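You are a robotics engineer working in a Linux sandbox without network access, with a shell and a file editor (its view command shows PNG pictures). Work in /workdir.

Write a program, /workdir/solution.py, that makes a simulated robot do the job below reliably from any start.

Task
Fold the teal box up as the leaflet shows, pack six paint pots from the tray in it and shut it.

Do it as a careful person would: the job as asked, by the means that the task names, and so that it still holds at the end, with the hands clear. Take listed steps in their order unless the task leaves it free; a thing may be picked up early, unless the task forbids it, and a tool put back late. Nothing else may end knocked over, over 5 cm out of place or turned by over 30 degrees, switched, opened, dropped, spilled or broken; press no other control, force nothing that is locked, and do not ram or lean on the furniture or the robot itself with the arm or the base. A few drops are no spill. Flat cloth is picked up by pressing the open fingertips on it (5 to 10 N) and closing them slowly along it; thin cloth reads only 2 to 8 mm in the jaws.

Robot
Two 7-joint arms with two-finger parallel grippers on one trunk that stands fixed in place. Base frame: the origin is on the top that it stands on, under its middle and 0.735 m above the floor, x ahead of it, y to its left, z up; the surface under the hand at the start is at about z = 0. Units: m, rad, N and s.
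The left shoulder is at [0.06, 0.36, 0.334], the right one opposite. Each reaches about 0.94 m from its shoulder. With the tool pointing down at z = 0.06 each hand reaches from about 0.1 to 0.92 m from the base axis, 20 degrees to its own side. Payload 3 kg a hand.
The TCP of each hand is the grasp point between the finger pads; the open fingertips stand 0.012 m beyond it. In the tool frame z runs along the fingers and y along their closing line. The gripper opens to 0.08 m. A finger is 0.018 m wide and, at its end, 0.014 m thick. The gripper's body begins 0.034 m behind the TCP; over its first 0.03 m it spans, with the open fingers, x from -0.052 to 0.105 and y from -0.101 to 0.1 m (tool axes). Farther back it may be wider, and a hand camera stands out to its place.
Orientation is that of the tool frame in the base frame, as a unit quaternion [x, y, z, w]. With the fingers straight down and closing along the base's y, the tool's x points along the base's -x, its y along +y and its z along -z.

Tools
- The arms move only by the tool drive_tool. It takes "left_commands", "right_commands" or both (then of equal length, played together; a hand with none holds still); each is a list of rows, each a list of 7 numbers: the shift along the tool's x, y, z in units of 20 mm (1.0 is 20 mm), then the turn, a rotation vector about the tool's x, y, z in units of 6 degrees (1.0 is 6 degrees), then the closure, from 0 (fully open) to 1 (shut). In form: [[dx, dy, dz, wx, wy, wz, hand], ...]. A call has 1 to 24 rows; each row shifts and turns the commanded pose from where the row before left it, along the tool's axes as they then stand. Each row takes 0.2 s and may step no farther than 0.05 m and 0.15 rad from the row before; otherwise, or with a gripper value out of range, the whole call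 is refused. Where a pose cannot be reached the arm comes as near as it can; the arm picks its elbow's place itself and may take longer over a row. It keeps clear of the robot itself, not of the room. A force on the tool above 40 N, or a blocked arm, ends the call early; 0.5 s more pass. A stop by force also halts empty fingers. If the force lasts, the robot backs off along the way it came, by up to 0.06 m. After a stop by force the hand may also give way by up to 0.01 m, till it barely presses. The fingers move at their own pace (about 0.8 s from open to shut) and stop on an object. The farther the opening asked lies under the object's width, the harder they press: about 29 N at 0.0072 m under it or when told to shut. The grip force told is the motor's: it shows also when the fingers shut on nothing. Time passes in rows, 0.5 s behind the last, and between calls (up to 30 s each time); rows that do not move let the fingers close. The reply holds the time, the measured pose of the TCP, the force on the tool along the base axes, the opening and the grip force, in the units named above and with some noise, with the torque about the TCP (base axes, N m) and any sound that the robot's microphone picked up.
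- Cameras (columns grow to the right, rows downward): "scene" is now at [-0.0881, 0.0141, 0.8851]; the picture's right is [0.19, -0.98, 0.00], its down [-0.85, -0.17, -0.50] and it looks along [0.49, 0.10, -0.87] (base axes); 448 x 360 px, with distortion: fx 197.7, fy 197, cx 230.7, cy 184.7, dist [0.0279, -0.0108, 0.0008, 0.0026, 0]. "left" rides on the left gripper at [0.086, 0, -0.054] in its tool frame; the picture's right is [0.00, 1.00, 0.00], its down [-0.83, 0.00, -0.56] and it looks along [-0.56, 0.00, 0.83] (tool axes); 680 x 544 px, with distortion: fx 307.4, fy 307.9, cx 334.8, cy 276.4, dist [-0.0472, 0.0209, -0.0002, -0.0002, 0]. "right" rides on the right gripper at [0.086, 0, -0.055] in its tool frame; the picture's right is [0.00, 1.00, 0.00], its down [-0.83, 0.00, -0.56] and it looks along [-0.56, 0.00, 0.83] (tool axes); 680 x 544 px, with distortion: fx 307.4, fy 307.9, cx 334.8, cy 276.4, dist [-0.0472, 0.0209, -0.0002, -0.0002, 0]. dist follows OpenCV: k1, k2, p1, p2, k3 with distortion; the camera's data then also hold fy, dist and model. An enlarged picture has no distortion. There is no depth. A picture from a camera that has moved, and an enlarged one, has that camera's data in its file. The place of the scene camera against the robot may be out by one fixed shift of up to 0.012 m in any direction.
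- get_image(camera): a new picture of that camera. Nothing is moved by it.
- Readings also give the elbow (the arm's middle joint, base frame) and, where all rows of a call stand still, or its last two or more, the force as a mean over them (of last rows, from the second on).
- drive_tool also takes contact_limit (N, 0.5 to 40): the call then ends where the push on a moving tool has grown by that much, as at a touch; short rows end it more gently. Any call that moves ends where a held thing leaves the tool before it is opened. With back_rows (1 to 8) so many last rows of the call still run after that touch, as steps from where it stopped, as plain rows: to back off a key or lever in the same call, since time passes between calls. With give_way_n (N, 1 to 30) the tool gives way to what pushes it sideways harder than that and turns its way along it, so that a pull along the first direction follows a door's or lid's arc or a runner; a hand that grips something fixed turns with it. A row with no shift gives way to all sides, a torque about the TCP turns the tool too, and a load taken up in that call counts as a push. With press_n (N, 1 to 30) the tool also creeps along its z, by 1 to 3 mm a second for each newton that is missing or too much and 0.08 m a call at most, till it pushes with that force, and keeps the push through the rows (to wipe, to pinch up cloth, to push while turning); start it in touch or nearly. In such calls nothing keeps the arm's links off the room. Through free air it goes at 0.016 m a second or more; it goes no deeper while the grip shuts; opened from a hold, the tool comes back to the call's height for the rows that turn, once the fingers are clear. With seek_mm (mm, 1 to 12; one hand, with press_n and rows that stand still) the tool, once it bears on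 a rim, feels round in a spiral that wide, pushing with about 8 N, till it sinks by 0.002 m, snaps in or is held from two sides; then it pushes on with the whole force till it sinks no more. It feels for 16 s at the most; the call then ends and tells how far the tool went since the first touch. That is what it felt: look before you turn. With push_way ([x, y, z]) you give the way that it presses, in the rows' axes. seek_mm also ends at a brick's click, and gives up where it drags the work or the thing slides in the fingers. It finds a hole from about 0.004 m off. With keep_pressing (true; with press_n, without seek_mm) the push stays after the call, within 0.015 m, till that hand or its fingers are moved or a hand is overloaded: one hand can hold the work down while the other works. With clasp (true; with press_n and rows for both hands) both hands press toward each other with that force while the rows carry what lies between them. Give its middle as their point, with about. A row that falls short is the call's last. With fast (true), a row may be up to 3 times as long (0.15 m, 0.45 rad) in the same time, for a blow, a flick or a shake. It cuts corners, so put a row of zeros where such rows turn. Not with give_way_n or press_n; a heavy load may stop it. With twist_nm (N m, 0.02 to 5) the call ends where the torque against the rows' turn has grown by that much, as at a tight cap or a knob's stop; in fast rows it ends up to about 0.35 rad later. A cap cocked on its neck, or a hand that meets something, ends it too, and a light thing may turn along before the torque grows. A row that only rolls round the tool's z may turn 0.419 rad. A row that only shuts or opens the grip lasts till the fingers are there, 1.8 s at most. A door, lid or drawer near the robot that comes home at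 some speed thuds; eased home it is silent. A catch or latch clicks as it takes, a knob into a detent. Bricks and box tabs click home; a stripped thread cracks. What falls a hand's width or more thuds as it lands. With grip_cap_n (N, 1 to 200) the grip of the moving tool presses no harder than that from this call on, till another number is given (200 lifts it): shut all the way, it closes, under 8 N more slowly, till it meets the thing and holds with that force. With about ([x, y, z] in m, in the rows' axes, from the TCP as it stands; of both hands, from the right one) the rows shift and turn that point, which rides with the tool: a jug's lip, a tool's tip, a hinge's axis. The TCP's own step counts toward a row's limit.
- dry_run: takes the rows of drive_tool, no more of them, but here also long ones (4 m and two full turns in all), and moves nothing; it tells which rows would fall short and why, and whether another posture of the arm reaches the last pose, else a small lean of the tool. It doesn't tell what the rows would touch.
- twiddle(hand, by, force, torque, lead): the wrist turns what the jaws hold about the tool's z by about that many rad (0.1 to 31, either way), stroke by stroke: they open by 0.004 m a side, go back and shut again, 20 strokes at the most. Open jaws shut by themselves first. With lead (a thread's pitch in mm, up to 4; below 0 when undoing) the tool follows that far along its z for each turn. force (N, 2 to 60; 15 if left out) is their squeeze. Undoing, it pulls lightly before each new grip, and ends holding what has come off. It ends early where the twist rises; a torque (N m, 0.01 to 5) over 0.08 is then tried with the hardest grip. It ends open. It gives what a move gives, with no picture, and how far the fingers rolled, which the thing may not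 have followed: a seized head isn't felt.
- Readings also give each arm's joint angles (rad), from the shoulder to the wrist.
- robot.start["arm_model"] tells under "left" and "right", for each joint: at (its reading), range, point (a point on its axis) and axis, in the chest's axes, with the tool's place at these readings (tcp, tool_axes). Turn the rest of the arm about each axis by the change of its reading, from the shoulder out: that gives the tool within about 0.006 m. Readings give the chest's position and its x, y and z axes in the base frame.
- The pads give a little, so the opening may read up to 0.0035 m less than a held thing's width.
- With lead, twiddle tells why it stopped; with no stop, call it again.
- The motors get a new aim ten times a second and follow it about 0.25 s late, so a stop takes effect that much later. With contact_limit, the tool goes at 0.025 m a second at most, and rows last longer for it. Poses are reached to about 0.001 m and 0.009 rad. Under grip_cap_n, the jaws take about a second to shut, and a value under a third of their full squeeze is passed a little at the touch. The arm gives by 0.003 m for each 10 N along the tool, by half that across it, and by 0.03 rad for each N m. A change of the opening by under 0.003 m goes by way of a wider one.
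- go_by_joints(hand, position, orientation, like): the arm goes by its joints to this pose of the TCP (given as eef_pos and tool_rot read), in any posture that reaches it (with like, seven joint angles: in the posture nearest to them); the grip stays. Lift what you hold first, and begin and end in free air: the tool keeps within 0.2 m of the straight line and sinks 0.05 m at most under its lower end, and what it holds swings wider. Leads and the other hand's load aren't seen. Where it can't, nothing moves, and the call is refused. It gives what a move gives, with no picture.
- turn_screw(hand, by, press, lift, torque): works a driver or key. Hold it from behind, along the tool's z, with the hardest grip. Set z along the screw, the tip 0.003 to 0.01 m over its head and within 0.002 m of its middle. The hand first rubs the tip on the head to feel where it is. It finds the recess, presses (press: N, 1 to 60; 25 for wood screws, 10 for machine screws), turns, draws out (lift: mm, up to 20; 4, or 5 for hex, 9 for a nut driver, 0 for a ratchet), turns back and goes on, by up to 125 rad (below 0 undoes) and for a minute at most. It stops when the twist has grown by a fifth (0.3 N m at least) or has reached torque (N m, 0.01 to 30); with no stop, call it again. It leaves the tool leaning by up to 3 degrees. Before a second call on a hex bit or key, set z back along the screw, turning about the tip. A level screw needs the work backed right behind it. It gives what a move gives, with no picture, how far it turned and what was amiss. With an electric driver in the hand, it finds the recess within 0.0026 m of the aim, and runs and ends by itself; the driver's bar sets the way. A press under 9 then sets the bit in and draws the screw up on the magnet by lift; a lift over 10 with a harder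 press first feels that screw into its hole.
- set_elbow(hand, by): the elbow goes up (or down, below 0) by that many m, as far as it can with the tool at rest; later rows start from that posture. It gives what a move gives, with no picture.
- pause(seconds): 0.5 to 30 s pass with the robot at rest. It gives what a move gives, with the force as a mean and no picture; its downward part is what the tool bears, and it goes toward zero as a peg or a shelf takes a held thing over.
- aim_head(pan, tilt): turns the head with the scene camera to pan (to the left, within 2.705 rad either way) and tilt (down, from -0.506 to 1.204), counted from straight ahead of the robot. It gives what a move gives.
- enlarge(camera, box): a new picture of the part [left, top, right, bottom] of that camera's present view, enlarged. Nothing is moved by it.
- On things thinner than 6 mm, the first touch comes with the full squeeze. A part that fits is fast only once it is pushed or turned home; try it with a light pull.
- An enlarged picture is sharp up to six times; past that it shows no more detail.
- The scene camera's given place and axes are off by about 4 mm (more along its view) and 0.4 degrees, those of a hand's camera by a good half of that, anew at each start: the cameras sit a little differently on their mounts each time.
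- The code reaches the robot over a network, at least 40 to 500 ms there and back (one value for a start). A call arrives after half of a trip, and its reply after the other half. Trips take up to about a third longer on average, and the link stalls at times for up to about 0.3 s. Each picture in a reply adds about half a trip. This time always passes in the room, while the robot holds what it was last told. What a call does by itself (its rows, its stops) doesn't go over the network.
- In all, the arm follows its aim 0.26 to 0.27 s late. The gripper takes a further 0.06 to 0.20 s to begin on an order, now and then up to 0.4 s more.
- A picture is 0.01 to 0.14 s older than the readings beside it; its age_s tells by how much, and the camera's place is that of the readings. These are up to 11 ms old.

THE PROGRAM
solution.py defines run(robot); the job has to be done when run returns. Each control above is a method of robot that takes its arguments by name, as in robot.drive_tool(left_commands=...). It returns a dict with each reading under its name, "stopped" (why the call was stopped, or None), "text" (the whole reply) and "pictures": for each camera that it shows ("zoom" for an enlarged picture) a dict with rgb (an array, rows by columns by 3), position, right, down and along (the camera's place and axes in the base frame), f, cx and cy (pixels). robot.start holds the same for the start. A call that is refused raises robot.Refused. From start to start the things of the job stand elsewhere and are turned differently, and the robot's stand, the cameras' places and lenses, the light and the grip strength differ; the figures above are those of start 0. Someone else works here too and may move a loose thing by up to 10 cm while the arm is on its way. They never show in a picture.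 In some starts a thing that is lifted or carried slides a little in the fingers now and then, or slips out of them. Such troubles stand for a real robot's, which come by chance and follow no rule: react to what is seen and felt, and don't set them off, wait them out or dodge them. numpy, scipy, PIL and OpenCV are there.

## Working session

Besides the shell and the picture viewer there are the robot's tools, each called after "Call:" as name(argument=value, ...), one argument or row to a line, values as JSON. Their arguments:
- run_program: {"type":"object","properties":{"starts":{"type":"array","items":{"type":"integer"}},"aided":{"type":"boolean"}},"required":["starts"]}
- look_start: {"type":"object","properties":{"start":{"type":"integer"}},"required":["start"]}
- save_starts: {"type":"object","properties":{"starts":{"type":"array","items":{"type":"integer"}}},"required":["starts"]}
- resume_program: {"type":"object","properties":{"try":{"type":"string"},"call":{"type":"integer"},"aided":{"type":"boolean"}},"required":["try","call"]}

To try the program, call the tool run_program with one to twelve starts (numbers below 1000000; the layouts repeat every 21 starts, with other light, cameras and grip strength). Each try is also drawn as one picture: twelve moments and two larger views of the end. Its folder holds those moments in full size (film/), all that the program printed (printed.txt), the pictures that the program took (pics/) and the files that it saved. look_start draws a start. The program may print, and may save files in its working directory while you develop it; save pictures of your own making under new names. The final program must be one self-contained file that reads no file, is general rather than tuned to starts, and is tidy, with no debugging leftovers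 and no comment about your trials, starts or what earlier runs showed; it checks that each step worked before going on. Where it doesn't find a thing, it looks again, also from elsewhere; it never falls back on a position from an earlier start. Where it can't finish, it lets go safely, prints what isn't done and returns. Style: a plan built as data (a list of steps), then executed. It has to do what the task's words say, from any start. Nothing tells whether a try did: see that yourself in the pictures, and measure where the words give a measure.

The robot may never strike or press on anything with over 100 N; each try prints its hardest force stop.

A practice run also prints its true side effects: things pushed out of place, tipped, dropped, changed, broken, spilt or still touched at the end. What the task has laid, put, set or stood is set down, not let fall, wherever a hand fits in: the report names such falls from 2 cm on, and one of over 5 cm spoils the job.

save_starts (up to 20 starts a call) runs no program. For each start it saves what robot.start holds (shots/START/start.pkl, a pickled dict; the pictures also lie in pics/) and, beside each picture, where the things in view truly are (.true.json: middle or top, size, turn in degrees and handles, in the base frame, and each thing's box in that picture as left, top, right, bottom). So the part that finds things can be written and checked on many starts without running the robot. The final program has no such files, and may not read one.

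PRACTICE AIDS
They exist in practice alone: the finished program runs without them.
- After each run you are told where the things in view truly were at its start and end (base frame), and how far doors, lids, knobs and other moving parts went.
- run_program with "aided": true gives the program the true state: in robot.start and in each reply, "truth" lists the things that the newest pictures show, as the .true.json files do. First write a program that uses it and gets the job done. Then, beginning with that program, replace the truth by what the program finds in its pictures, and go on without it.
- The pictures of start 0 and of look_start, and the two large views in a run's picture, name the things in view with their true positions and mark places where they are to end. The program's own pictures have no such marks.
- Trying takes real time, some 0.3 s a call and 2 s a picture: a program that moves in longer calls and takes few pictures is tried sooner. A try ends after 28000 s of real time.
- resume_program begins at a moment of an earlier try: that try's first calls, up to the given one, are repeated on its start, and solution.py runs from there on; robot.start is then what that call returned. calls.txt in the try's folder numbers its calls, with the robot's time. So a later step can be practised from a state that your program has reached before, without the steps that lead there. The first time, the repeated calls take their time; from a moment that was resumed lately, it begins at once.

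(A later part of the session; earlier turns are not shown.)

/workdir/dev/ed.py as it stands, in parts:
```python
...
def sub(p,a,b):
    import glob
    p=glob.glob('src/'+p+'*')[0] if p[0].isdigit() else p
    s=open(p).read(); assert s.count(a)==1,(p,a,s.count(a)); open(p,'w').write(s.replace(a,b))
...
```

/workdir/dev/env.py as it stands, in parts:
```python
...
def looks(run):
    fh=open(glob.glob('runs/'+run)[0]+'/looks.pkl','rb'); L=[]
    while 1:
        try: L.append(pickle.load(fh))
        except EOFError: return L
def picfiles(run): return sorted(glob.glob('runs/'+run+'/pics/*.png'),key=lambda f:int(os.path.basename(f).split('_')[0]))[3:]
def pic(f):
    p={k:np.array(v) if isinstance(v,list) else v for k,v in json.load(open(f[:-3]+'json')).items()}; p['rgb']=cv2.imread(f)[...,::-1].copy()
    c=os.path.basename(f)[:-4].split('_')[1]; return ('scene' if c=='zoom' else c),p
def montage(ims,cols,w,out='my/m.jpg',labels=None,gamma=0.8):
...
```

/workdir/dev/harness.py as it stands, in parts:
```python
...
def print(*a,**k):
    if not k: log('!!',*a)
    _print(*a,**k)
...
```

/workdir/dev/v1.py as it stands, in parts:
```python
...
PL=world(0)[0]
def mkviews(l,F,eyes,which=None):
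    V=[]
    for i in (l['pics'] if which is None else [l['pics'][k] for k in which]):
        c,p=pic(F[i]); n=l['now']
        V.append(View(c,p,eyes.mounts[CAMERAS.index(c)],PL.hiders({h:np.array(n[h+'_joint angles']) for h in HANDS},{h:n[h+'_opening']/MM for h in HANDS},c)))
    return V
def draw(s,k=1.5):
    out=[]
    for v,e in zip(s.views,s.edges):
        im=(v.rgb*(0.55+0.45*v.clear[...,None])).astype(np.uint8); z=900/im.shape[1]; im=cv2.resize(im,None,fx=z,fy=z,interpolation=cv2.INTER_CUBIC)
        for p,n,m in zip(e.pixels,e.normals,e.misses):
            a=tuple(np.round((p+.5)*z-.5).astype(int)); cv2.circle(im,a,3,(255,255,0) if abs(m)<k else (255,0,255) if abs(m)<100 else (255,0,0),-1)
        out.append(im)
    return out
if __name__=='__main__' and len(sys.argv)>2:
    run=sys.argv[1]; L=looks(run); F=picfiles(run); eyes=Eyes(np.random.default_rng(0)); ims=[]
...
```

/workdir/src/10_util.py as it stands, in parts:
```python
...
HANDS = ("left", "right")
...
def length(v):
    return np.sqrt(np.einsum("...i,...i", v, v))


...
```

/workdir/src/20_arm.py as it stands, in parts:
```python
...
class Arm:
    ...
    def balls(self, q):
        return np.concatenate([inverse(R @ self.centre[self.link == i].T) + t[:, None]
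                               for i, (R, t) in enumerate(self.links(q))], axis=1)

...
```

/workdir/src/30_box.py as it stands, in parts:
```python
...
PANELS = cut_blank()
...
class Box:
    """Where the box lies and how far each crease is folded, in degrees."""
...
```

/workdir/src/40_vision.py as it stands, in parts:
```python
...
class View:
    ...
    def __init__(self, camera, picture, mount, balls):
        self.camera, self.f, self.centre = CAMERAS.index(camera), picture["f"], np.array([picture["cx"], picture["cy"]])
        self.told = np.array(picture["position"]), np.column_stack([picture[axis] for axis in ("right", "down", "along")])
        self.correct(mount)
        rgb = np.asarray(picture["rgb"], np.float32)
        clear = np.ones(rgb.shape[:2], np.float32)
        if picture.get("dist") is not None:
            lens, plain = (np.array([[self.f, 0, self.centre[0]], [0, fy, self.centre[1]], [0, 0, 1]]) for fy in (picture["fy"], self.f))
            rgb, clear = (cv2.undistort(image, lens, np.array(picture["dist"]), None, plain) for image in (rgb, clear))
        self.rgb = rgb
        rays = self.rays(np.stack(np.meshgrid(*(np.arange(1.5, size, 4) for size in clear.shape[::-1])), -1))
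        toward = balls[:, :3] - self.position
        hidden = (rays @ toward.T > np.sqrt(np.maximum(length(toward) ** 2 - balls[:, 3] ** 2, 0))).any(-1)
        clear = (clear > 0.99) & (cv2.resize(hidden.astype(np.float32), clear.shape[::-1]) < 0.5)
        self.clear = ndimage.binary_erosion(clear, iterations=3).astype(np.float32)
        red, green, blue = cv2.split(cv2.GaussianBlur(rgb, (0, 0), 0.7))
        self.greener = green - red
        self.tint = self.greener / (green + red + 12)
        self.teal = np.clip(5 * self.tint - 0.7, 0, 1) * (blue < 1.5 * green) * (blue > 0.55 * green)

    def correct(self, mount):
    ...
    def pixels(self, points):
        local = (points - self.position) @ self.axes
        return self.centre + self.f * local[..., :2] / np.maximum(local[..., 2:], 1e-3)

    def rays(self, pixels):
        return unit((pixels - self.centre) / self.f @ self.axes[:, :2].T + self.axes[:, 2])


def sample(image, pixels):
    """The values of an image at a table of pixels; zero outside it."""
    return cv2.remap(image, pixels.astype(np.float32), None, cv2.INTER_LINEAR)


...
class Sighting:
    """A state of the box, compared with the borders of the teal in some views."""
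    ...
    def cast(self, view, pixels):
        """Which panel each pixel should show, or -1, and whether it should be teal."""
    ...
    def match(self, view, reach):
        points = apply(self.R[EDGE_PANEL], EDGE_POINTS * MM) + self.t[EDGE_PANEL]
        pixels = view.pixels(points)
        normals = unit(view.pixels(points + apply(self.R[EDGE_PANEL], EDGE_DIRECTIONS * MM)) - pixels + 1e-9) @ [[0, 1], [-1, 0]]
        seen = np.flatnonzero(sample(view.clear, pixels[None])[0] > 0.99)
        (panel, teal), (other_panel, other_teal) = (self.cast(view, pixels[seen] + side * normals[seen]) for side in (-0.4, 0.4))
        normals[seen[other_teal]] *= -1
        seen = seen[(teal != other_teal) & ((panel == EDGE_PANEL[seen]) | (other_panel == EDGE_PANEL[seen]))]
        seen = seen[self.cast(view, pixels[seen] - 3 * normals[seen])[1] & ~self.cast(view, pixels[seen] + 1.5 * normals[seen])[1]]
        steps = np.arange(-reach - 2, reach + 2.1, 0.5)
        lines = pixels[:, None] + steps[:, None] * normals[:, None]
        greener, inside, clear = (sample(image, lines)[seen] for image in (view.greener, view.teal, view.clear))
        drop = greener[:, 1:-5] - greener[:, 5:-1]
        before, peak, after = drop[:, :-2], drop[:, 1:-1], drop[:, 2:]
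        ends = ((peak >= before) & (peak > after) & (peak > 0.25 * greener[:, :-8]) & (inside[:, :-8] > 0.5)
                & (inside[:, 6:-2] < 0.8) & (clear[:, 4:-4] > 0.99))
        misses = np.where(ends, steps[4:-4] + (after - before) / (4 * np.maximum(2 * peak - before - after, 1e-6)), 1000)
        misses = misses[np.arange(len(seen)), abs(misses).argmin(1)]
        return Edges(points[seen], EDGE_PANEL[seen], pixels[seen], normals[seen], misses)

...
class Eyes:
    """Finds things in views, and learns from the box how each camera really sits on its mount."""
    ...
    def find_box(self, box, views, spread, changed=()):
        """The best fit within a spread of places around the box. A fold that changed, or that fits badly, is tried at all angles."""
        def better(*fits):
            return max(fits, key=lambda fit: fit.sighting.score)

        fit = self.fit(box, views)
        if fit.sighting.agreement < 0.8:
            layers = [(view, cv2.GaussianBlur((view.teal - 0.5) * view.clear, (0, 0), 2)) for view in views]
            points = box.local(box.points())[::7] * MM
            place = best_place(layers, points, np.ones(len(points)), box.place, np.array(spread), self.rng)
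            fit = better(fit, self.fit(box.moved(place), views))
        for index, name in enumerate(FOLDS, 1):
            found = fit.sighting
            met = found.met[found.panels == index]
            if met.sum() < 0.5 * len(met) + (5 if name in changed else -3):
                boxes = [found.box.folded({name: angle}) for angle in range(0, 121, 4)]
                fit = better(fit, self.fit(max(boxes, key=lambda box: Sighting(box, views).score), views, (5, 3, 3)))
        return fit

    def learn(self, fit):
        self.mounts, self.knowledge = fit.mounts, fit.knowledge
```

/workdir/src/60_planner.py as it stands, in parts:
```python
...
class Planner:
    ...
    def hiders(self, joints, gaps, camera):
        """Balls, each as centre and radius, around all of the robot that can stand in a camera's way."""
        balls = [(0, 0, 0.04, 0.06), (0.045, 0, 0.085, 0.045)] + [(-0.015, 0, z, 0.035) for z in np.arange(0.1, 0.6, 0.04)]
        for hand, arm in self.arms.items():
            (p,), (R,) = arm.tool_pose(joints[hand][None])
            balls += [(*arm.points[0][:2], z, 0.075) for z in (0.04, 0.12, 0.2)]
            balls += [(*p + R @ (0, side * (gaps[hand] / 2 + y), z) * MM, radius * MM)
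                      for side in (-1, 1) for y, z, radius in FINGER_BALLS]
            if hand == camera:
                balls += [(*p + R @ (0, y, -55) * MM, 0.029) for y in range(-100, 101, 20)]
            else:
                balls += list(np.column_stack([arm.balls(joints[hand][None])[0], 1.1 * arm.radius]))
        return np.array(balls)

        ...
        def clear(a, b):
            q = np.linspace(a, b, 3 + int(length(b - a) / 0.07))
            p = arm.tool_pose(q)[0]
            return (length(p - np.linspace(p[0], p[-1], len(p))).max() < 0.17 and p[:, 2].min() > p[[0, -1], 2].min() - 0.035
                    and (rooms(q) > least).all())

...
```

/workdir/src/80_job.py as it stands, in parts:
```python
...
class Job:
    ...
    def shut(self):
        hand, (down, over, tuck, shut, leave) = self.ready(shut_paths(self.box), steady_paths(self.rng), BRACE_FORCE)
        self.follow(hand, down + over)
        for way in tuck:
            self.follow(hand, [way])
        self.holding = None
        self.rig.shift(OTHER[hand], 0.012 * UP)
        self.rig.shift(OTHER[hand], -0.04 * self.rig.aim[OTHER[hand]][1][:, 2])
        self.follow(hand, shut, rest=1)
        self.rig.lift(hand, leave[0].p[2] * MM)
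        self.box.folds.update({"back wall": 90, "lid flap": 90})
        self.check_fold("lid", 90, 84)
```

```bash
cd /workdir && cat > dev/v2.py <<'E'
exec(open('/workdir/dev/v1.py').read().split("if __name__")[0])
run='067_start8'; L=looks(run); F=picfiles(run); print(len(L),[ (i,l['step']) for i,l in enumerate(L) if l['kind']=='survey'])
ims=[]
for k in (12,25,33,47,60,70):
    l=L[k]; c,p=pic(F[l['pics'][-1]]); n=l['now']; eyes=Eyes(None)
    v=mkviews(l,F,eyes,[-1])[0]; im=v.rgb.astype(np.uint8).copy()
    for h in HANDS:
        a=PL.arms[h]; B=a.balls(np.array(n[h+'_joint angles'])[None])[0]
        for b,r,ln in zip(B,a.radius,a.link):
            z=(b-v.position)@v.axes[:,2]
            if z>0.05: cv2.circle(im,tuple(v.pixels(b).astype(int).tolist()),int(v.f*r/z),(255,0,0) if ln==4 else (255,255,0),1)
    ims.append(im)
montage(ims,3,620)
E
python3 dev/v2.py
```

```text
100 [(0, 0)]
```

View /workdir/my/m.jpg

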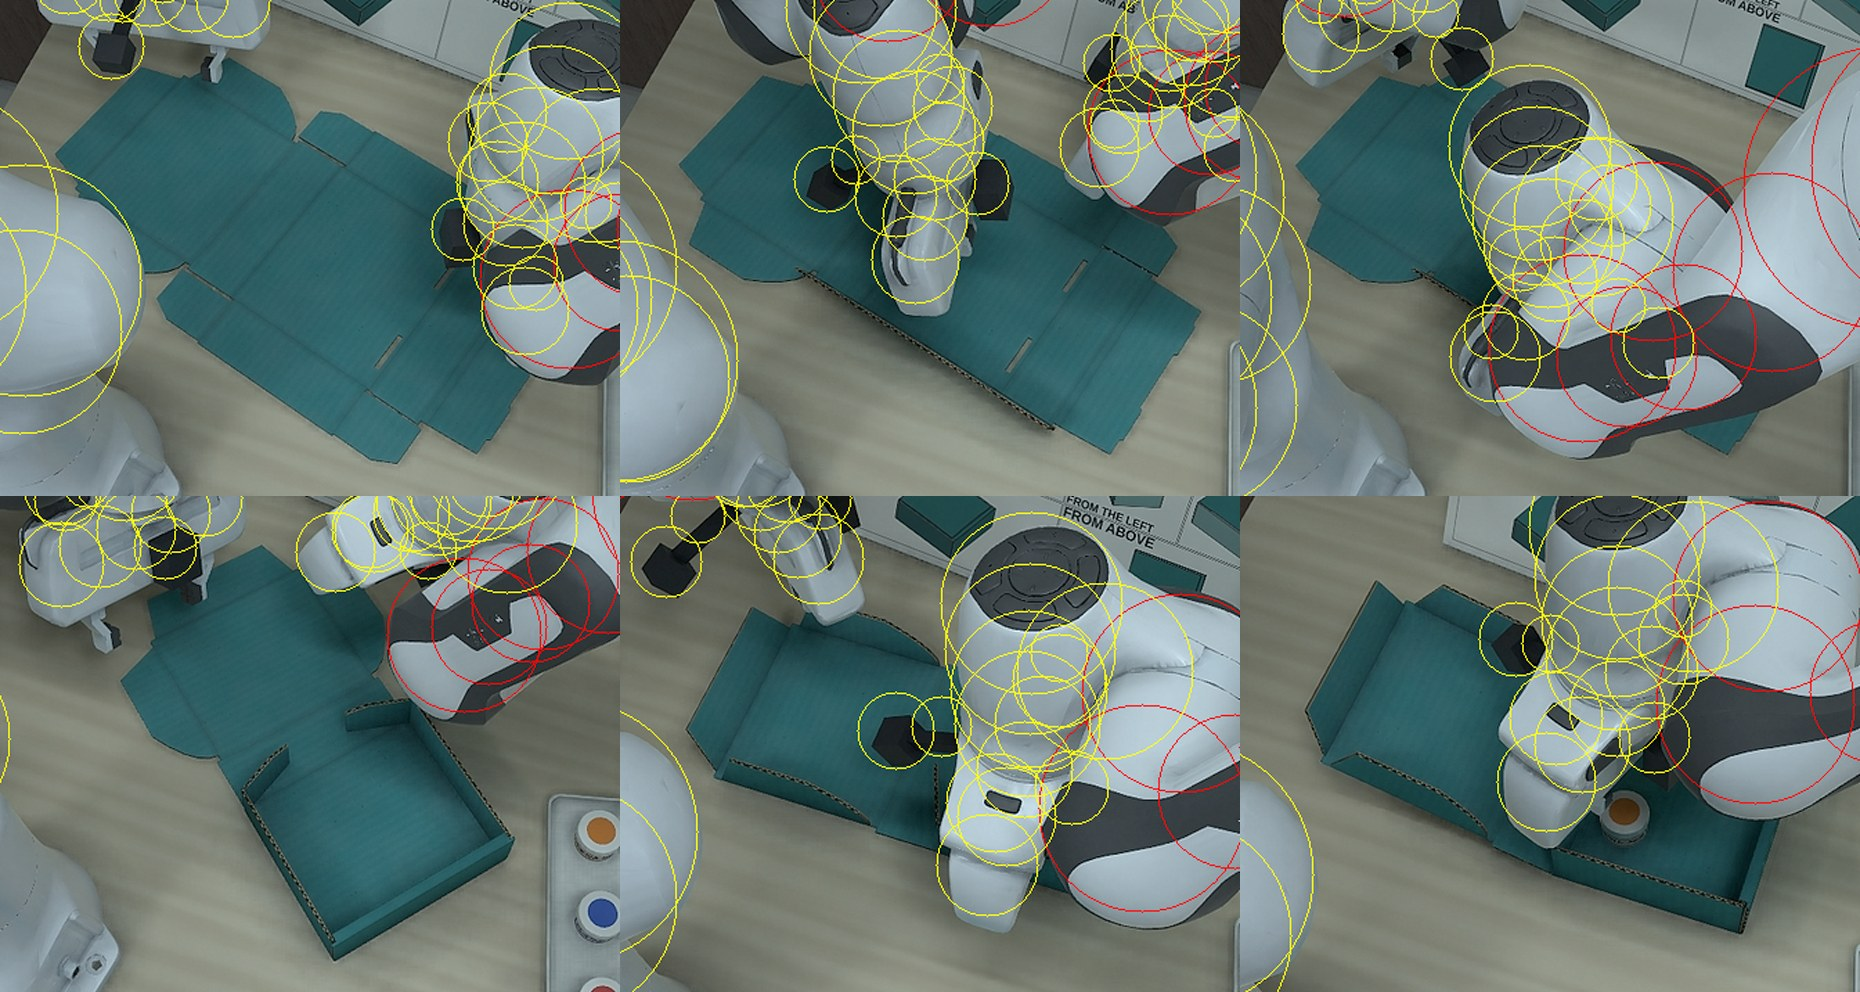

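```bash
cd /workdir && cat dev/ed.py && python3 - <<'E'
exec(open('/workdir/dev/ed.py').read())
sub('60',"1.1 * arm.radius]))","np.maximum(1.1 * arm.radius, 0.058 * (arm.link == 4))]))")
E
ls -d runs/06[5-7]* | tr '\n' ' '; cat > dev/v3.py <<'E'
exec(open('/workdir/dev/v1.py').read().split("if __name__")[0])
# profiles of unmatched points
run=sys.argv[1]; L=looks(run); F=picfiles(run); eyes=Eyes(np.random.default_rng(0)); ims=[]
for k in map(int,sys.argv[2:]):
    l=L[k]; V=mkviews(l,F,eyes)
    f=eyes.fit(Box(*l['place'],{n:a for n,a in l['folds'].items() if a}),V); s=f.sighting; eyes.learn(f); ims+=draw(s)
for v,e in zip(s.views,s.edges):
    print(v.camera,len(e.misses),(e.misses>100).mean())
    bad=np.flatnonzero(e.misses>100)
    for i in bad[::max(1,len(bad)//5)]:
        line=(e.pixels[i]+np.arange(-5,5.1)[:,None]*e.normals[i])[None]
        print(np.round(e.pixels[i]),'G-R',np.round(sample(v.greener,line)[0]).astype(int),'tint',np.round(100*sample(v.tint,line)[0]).astype(int))
montage(ims[-3:],3,620)
E
python3 dev/v3.py 067_start8 10 11 12 13 47
```

```text
import os; os.chdir('/workdir')
def sub(p,a,b):
    import glob
    p=glob.glob('src/'+p+'*')[0] if p[0].isdigit() else p
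    s=open(p).read(); assert s.count(a)==1,(p,a,s.count(a)); open(p,'w').write(s.replace(a,b))
def between(p,a,b,new):
    import glob
    p=glob.glob('src/'+p+'*')[0] if p[0].isdigit() else p
    s=open(p).read(); i=s.index(a); k=s.index(b,i) if b else len(s); open(p,'w').write(s[:i]+new+s[k:])
runs/065_start0 runs/065_start13 runs/065_start14 runs/065_start8 runs/066_start13 runs/066_start8 runs/067_start21 runs/067_start22 runs/067_start23 runs/067_start26 runs/067_start27 runs/067_start33 runs/067_start34 runs/067_start35 runs/067_start37 runs/067_start8 1 93 0.25806451612903225
[311. 403.] G-R [ 24  24  24  21  13   1 -10 -15 -17 -18 -18] tint [55 54 46 23  8  1 -3 -5 -5 -5 -5]
[541. 363.] G-R [ 31  29  26  20  11   2  -4  -7  -9 -10 -11] tint [27 26 23 16  7  1 -2 -4 -5 -5 -6]
[301. 366.] G-R [-1 10 19 19 12  2 -6 -8 -3  5 12] tint [ 0  8 18 18 11  2 -4 -5 -3 10 33]
[314. 334.] G-R [ 19  20  20  18  14   7  -1  -6  -9 -10 -11] tint [39 33 27 24 17  6 -1 -3 -4 -4 -5]
[307. 347.] G-R [ 21  21  21  20  17  10   1  -6 -10 -11 -12] tint [31 28 27 24 18  9  1 -3 -4 -5 -5]
[331. 166.] G-R [ 41  41  40  37  29  15   1  -9 -14 -15 -16] tint [30 30 29 26 19  9  0 -4 -5 -6 -6]
2 34 0.7352941176470589
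[229. 203.] G-R [ 30  29  29  29  28  26  20  11   0  -9 -14] tint [28 27 27 27 26 25 21 11  0 -5 -8]
[166. 116.] G-R [ -5 -14 -18 -20 -20 -21 -21 -22 -22 -22 -22] tint [-2 -7 -9 -9 -9 -9 -9 -9 -9 -9 -9]
[ 80. 117.] G-R [  0  -8 -13 -15 -16 -16 -16 -16 -16 -16 -16] tint [ 0 -5 -8 -9 -9 -9 -9 -9 -9 -9 -9]
[303. 322.] G-R [22 22 22 22 22 21 17 10  2 -4 -7] tint [25 26 26 26 26 24 19 12  3 -4 -7]
[292. 232.] G-R [ 10  -1  -9 -13 -15 -16 -16 -17 -18 -18 -19] tint [ 9  0 -5 -8 -8 -8 -8 -8 -8 -9 -9]
0 164 0.03048780487804878
[237. 329.] G-R [30 24 19 18 17 14  9  6  6  6  6] tint [32 28 24 22 21 11  5  3  3  3  3]
[276. 112.] G-R [33 34 35 35 34 29 21 12  8  9 11] tint [43 43 42 42 39 33 21 10  6  8  7]
[276. 111.] G-R [32 33 34 35 34 31 23 14  9  9 11] tint [42 43 43 42 40 35 23 11  7  9  7]
[276.  92.] G-R [27 26 26 26 26 24 19 12  7  5  4] tint [46 45 44 43 42 38 27 15  8  5  4]
[276.  91.] G-R [27 26 26 26 26 23 17 11  6  4  4] tint [45 45 44 43 42 36 24 13  7  4  3]
```

View /workdir/my/m.jpg

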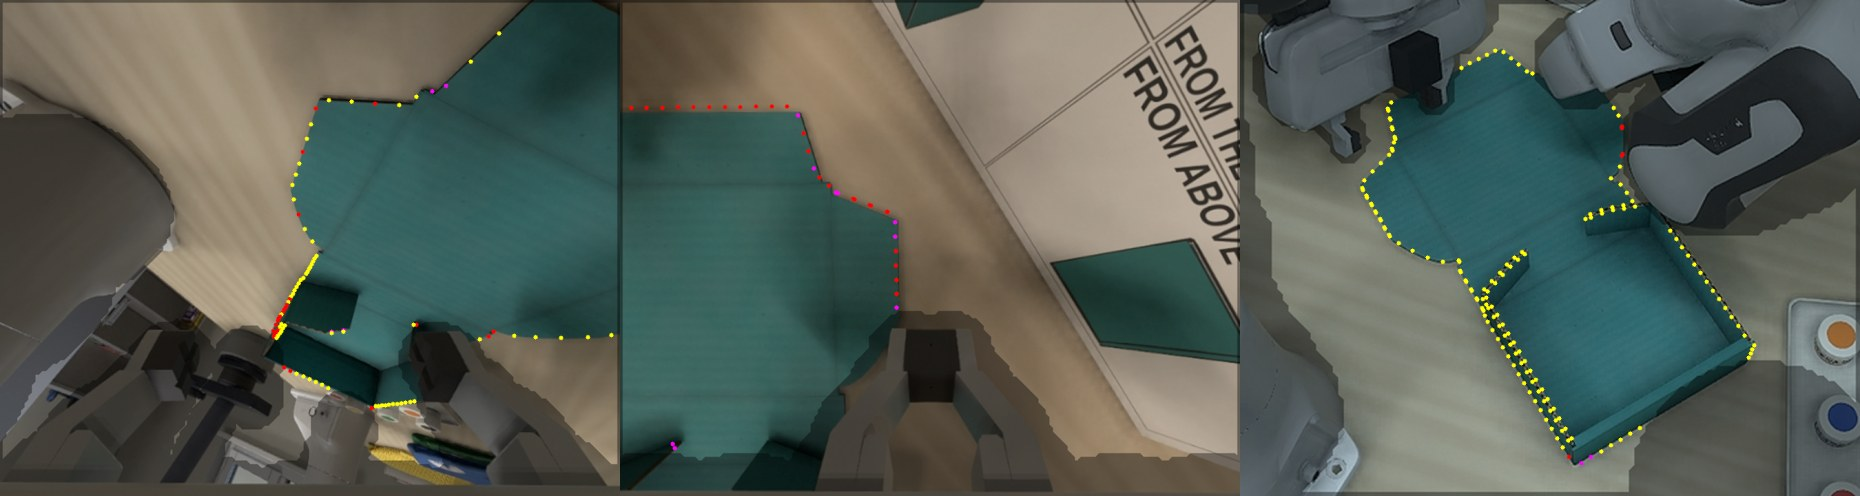

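```bash
cd /workdir && cat > dev/v4.py <<'E'
exec(open('/workdir/dev/v1.py').read().split("if __name__")[0])
for run in sorted(os.path.basename(d) for d in glob.glob('runs/06[567]_*') if os.path.exists(d+'/looks.pkl')):
    L=looks(run); F=picfiles(run); eyes=Eyes(None); R={0:[],1:[],2:[]}
    for l in L[3:18:2]:
        if l['kind']!='box': continue
        b=Box(*l['place'],l['folds'])
        for v in mkviews(l,F,eyes):
            s=Sighting(b,[v]); g=np.stack(np.meshgrid(np.arange(5,v.clear.shape[1],12),np.arange(5,v.clear.shape[0],12)),-1).reshape(-1,2)
            g=g[v.clear[g[:,1],g[:,0]]>0]; p,t=s.cast(v,g.astype(float)); r=v.rays(g); P=v.position+r*(-v.position[2]/r[:,2])[:,None]
            tab=(p<0)&(r[:,2]<0)&(P[:,0]>0.1)&(P[:,0]<0.42)&(P[:,1]>0.03)&(P[:,1]<0.45)
            if t.sum()>50 and tab.sum()>50: R[v.camera].append([*np.percentile(v.tint[g[t,1],g[t,0]],[15,50]),np.median(v.tint[g[tab,1],g[tab,0]]),np.median(v.rgb[g[t,1],g[t,0],2]/v.rgb[g[t,1],g[t,0],1]),np.median(v.rgb[g[t,1],g[t,0],1])/100])
    print(run,len(L),L[-1]['step'],*[np.round(100*np.median(R[c],0)).astype(int) if R[c] else None for c in R])
E
python3 dev/v4.py 2>&1 | grep -v Warn
```

```text
065_start0 8 1 [29 31 -6 97 65] None [29 31 -5 97 67]
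065_start13 6 1 None [ 29  31  -6 108  73] [28 30 -6 96 86]
065_start14 93 26 [ 29  32  -5 102  56] [30 32 -4 99 73] [30 33 -4 98 71]
065_start8 4 1 [ 36  38   2 107  77] [28 30 -6 97 81] None
066_start13 19 2 [30 32 -5 98 65] [ 29  31  -6 108  79] [28 30 -6 96 73]
066_start8 21 2 [ 36  39   2 106  69] [29 31 -6 97 71] [26 28 -8 92 65]
067_start21 44 12 [28 31 -6 94 60] [28 30 -6 94 87] [ 28  30  -5  96 109]
067_start22 23 3 None [ 31  33  -4 102  73] [ 30  32  -4 101  88]
067_start23 22 4 [28 31 -6 94 59] [28 31 -6 95 65] [28 30 -6 93 67]
067_start26 58 12 [26 28 -7 93 85] [27 29 -7 93 84] [28 30 -7 93 55]
067_start27 109 27 [29 31 -5 95 76] [28 30 -6 94 88] [29 31 -5 93 65]
067_start33 56 12 [28 31 -6 97 65] [29 31 -5 98 90] [30 32 -5 97 68]
067_start34 50 12 [25 27 -8 91 82] [ 29  31  -5  96 100] [29 31 -5 97 82]
067_start35 41 12 [28 31 -6 96 55] [29 31 -5 96 76] [29 31 -5 96 65]
067_start37 54 12 [28 31 -6 97 73] [28 30 -6 93 77] [28 30 -7 95 66]
067_start8 100 27 [ 36  38   2 107  77] [29 31 -6 97 75] [26 28 -9 92 66]
```

```bash
cd /workdir && python3 - <<'E'
exec(open('/workdir/dev/ed.py').read())
sub('40',"""        self.tint = self.greener / (green + red + 12)
        self.teal = np.clip(5 * self.tint - 0.7, 0, 1) * (blue < 1.5 * green) * (blue > 0.55 * green)
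""","""        tint = self.greener / (green + red + 12) * (blue < 1.5 * green) * (blue > 0.55 * green)
        level = np.percentile(np.append(tint[tint > 0.16], np.full(500, 0.3)), 25)      # depends on the camera's colour cast
        self.teal = np.clip(10 * (tint - np.float32(level)) + 1.8, 0, 1)
""")
sub('40',"(inside[:, 6:-2] < 0.8)","(inside[:, 7:-1] < 0.8)")
sub('60',"[(-0.015, 0, z, 0.035) for z in np.arange(0.1, 0.6, 0.04)]","[(-0.015, 0, z, 0.028) for z in np.arange(0.1, 0.6, 0.03)]")
E
cat > dev/v5.py <<'E'
exec(open('/workdir/dev/v1.py').read().split("if __name__")[0])
SH={n:''.join(w[0] for w in n.split()).upper() for n in PANELS}; SH.update({'lid':'LID','lid flap':'FLAP'})
def seq(run,verbose=True,stop=None,show=()):
    L=looks(run); F=picfiles(run); eyes=Eyes(np.random.default_rng(0)); ims=[]; E=[]
    for k,l in enumerate(L[:stop]):
        if l['kind']=='pots': continue
        t=time.time(); V=mkviews(l,F,eyes,[1] if l['kind']=='survey' else None)
        b=Box(*l['before'][0],{n:a for n,a in l['before'][1].items() if a or l['folds'].get(n)})
        if k==0: b=Box(0.2,0.15,0)
        f=eyes.find_box(b,V,(0.3,0.3,180) if k==0 else (0.11,0.11,40),l['args']); s=f.sighting
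        if s.agreement>0.7: eyes.learn(f)
        e=(s.box.place-l['place'])*(1000,1000,1); fe={SH[n]:(round(a-l['folds'][n]),round(f.doubt[3+FOLDS.index(n)])) for n,a in s.box.folds.items() if abs(a-l['folds'][n])>2.5 or n in l['args'] and f.doubt[3+FOLDS.index(n)]>2.5}
        E.append([*e,s.agreement,time.time()-t])
        if verbose or s.agreement<0.8 or (l['step']>2 and (length(e[:2])>1.3 or abs(e[2])>0.5)) or fe: print(k,'s%d'%l['step'],'%.1fs'%(time.time()-t),'a%.2f n%d'%(s.agreement,len(s.met)),np.round(e,1),np.round(f.doubt[:3]*(1000,1000,1),1),fe or '')
        if k in show: ims+=draw(s)
    E=np.array(E); print(run,'mean',E[len(E)//3:].mean(0).round(2),'sd',E[len(E)//3:].std(0).round(2)); 
    if verbose: print(eyes.mounts*1000)
    if ims: montage(ims,3,620)
if __name__=='__main__':
    if len(sys.argv)>2 and sys.argv[2].isdigit(): seq(sys.argv[1],False,max(map(int,sys.argv[2:]))+1,list(map(int,sys.argv[2:])))
    else:
        for r in sys.argv[1:]: seq(r,False)
E
python3 dev/v5.py 067_start8
```

```text
Traceback (most recent call last):
  File "/workdir/dev/v5.py", line 22, in <module>
    for r in sys.argv[1:]: seq(r,False)
                           ~~~^^^^^^^^^
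  File "/workdir/dev/v5.py", line 12, in seq
    e=(s.box.place-l['place'])*(1000,1000,1); fe={SH[n]:(round(a-l['folds'][n]),round(f.doubt[3+FOLDS.index(n)])) for n,a in s.box.folds.items() if abs(a-l['folds'][n])>2.5 or n in l['args'] and f.doubt[3+FOLDS.index(n)]>2.5}
                                                                                                                                                          ~~~~~~~~~~^^^
KeyError: 'right back ear'
```

```bash
cd /workdir && sed -i "s/l\['folds'\]\[n\]/l['folds'].get(n,0)/g" dev/v5.py && python3 - <<'E'
exec(open('/workdir/dev/ed.py').read())
sub('40',"if met.sum() < 0.5","if name in box.folds and met.sum() < 0.5")
E
python3 dev/v5.py 067_start8
```

```text
0 s0 0.5s a0.33 n218 [100.1 -73.1 181.6] [8.6 8.8 0.6] 
13 s2 0.3s a0.80 n294 [-1.6 -0.5  0. ] [0.3 0.4 0.1] 
15 s2 0.3s a0.79 n251 [ 0.8 -1.5 -0.1] [0.3 0.4 0.1] 
21 s3 0.3s a0.79 n169 [-0.8  0.6  0.1] [0.2 0.4 0.1] 
22 s3 0.3s a0.80 n153 [-0.5  0.6  0.1] [0.3 0.4 0.1] 
23 s3 0.3s a0.77 n286 [-0.3 -0.2 -0. ] [0.3 0.6 0.1] 
25 s4 0.3s a0.78 n337 [ 0.1 -0.7 -0.1] [0.3 0.4 0.1] 
29 s5 0.3s a0.78 n256 [-0.   1.6 -0.2] [0.2 0.3 0.1] 
30 s5 0.3s a0.80 n267 [-0.1  1.2 -0.2] [0.3 0.3 0.1] 
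35 s8 0.2s a0.85 n254 [-0.8  0.9 -0.1] [0.4 0.2 0.1] {'RFE': (5, 4)}
36 s8 0.1s a0.85 n248 [-1.1  0.8 -0.2] [0.4 0.2 0.1] {'RFE': (4, 4)}
39 s10 0.3s a0.78 n309 [-0.1  0.5  0.1] [0.2 0.3 0.1] 
40 s10 0.1s a0.81 n282 [-0.1  0.8  0.2] [0.2 0.3 0.1] {'IW': (-6, 2)}
44 s12 0.2s a0.79 n270 [-0.7  0.1 -0.1] [0.3 0.4 0.1] {'WT': (3, 10)}
48 s14 0.2s a0.88 n278 [0.7 0.6 0.3] [0.4 0.3 0.1] {'RLW': (-4, 2)}
49 s14 0.2s a0.88 n309 [0.1 0.1 0.2] [0.3 0.3 0.1] {'FW': (3, 2)}
50 s14 0.2s a0.88 n315 [ 0.  -0.3  0.2] [0.3 0.3 0.1] {'FW': (4, 3)}
54 s15 0.2s a0.87 n359 [-0.6  0.4 -0.2] [0.2 0.3 0.1] {'IW': (3, 8)}
55 s16 0.1s a0.87 n277 [1.2 1.  0. ] [0.4 0.4 0.1] 
56 s16 0.2s a0.89 n267 [1.3 0.8 0.2] [0.4 0.4 0.1] 
60 s17 0.1s a0.87 n263 [-0.2 -0.6 -0.1] [0.4 0.4 0.1] {'FW': (3, 1)}
64 s19 0.2s a0.85 n281 [ 0.   1.1 -0. ] [0.3 0.3 0.1] {'LFE': (3, 8)}
66 s20 0.1s a0.92 n473 [ 0.6  0.2 -0.1] [0.2 0.3 0.1] {'BW': (-3, 0)}
70 s21 0.2s a0.90 n384 [ 0.2 -0.6 -0.2] [0.3 0.2 0.1] {'FW': (4, 1)}
73 s22 0.5s a0.73 n236 [ 0.6  0.4 -0.3] [0.5 0.6 0.2] {'RBE': (-73, 4)}
75 s22 0.2s a0.68 n188 [0.8 1.4 0.1] [0.6 0.6 0.2] 
78 s23 0.1s a0.86 n135 [ 1.   1.8 -0. ] [0.7 0.5 0.4] 
80 s23 0.1s a0.87 n227 [ 0.8  1.3 -0.1] [0.5 0.5 0.1] 
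83 s24 0.1s a0.82 n77 [1.2 1.8 0.1] [0.7 1.1 0.5] {'BW': (-3, 7), 'LBE': (3, 2)}
85 s24 0.1s a0.85 n167 [ 1.2  1.7 -0. ] [0.6 0.7 0.2] 
88 s25 0.2s a0.65 n22 [ 0.8 -0.6 -0.1] [ 6.5 11.7  3. ] 
93 s26 0.2s a0.79 n51 [1.5 0.6 0.1] [0.8 1.9 0.8] {'BW': (-4, 7)}
98 s27 0.4s a0.71 n303 [ 0.1 -0.  -0.1] [0.3 0.3 0.1] 
99 s27 0.2s a0.80 n188 [ 0.4  1.  -0. ] [0.4 0.4 0.2] {'LBE': (5, 10), 'RS': (3, 1), 'RBE': (3, 10)}
067_start8 mean [ 0.17  0.44 -0.04  0.84  0.18] sd [0.6  0.67 0.16 0.05 0.07]
```

```bash
cd /workdir && python3 dev/v5.py 067_start8 23 73 99 >/dev/null
```

```text
(no output)
```

View /workdir/my/m.jpg

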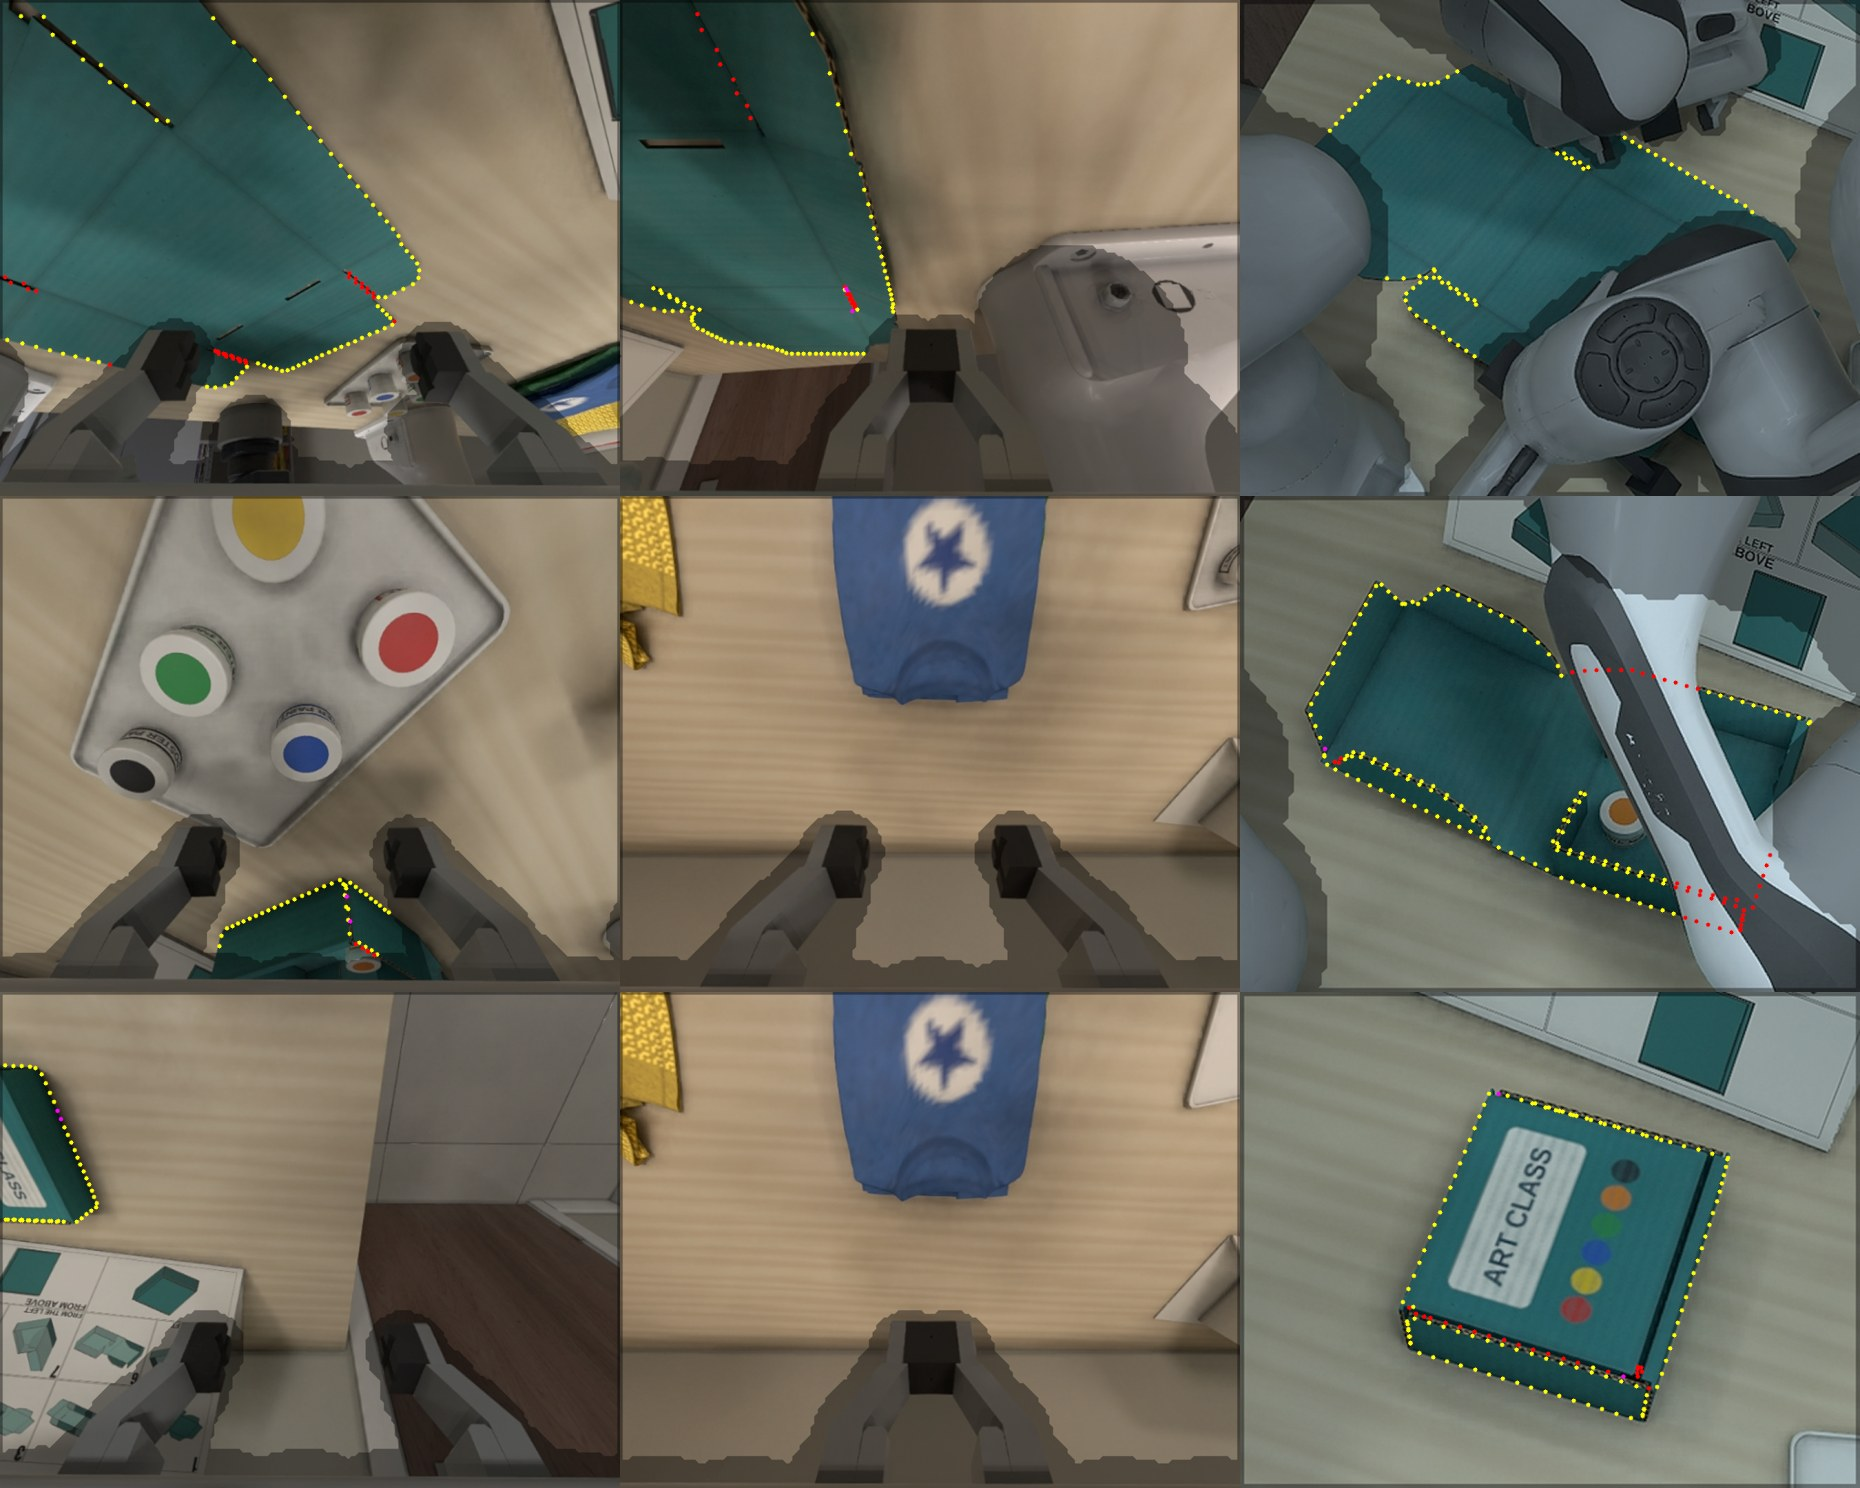

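```bash
cd /workdir && sed -i 's/for k in (12,25,33,47,60,70)/for k in (73,75,78,83,88,23)/' dev/v2.py && python3 dev/v2.py && python3 - <<'E'
exec(open('/workdir/dev/v1.py').read().split("if __name__")[0])
for h in HANDS: print(PL.arms[h].axes, PL.arms[h].points, PL.arms[h].at)
L=looks('067_start8'); print([L[73]['now'][h+'_joint angles'] for h in HANDS])
E
```

```text
100 [(0, 0)]
[[ 0.     0.    -1.   ]
 [ 0.448  0.894  0.   ]
 [ 0.003 -0.001 -1.   ]
 [ 0.56   0.828  0.   ]
 [-0.604  0.408  0.684]
 [ 0.56   0.829  0.   ]
 [-0.     0.     1.   ]] [[0.06  0.36  0.334]
 [0.06  0.36  0.334]
 [0.059 0.36  0.65 ]
 [0.127 0.314 0.65 ]
 [0.406 0.126 0.448]
 [0.406 0.126 0.448]
 [0.479 0.077 0.341]] [ 0.465 -0.003  0.13   2.328  0.001  0.817  0.594]
[[ 0.     0.     1.   ]
 [ 0.03   1.     0.   ]
 [-0.267  0.008  0.964]
 [ 0.006  1.    -0.007]
 [ 0.764 -0.009 -0.645]
 [ 0.012  1.     0.   ]
 [ 0.     0.    -1.   ]] [[ 0.06  -0.36   0.334]
 [ 0.06  -0.36   0.334]
 [-0.024 -0.357  0.639]
 [ 0.055 -0.358  0.661]
 [ 0.402 -0.361  0.476]
 [ 0.402 -0.361  0.476]
 [ 0.49  -0.362  0.369]] [-0.03  -0.27   0.025  2.542  0.009  0.87  -0.012]
[[-0.044, 0.819, 1.232, 2.367, -1.157, 0.85, -3.409], [-0.232, -0.709, -0.147, 2.772, -0.105, 1.075, -0.293]]
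```

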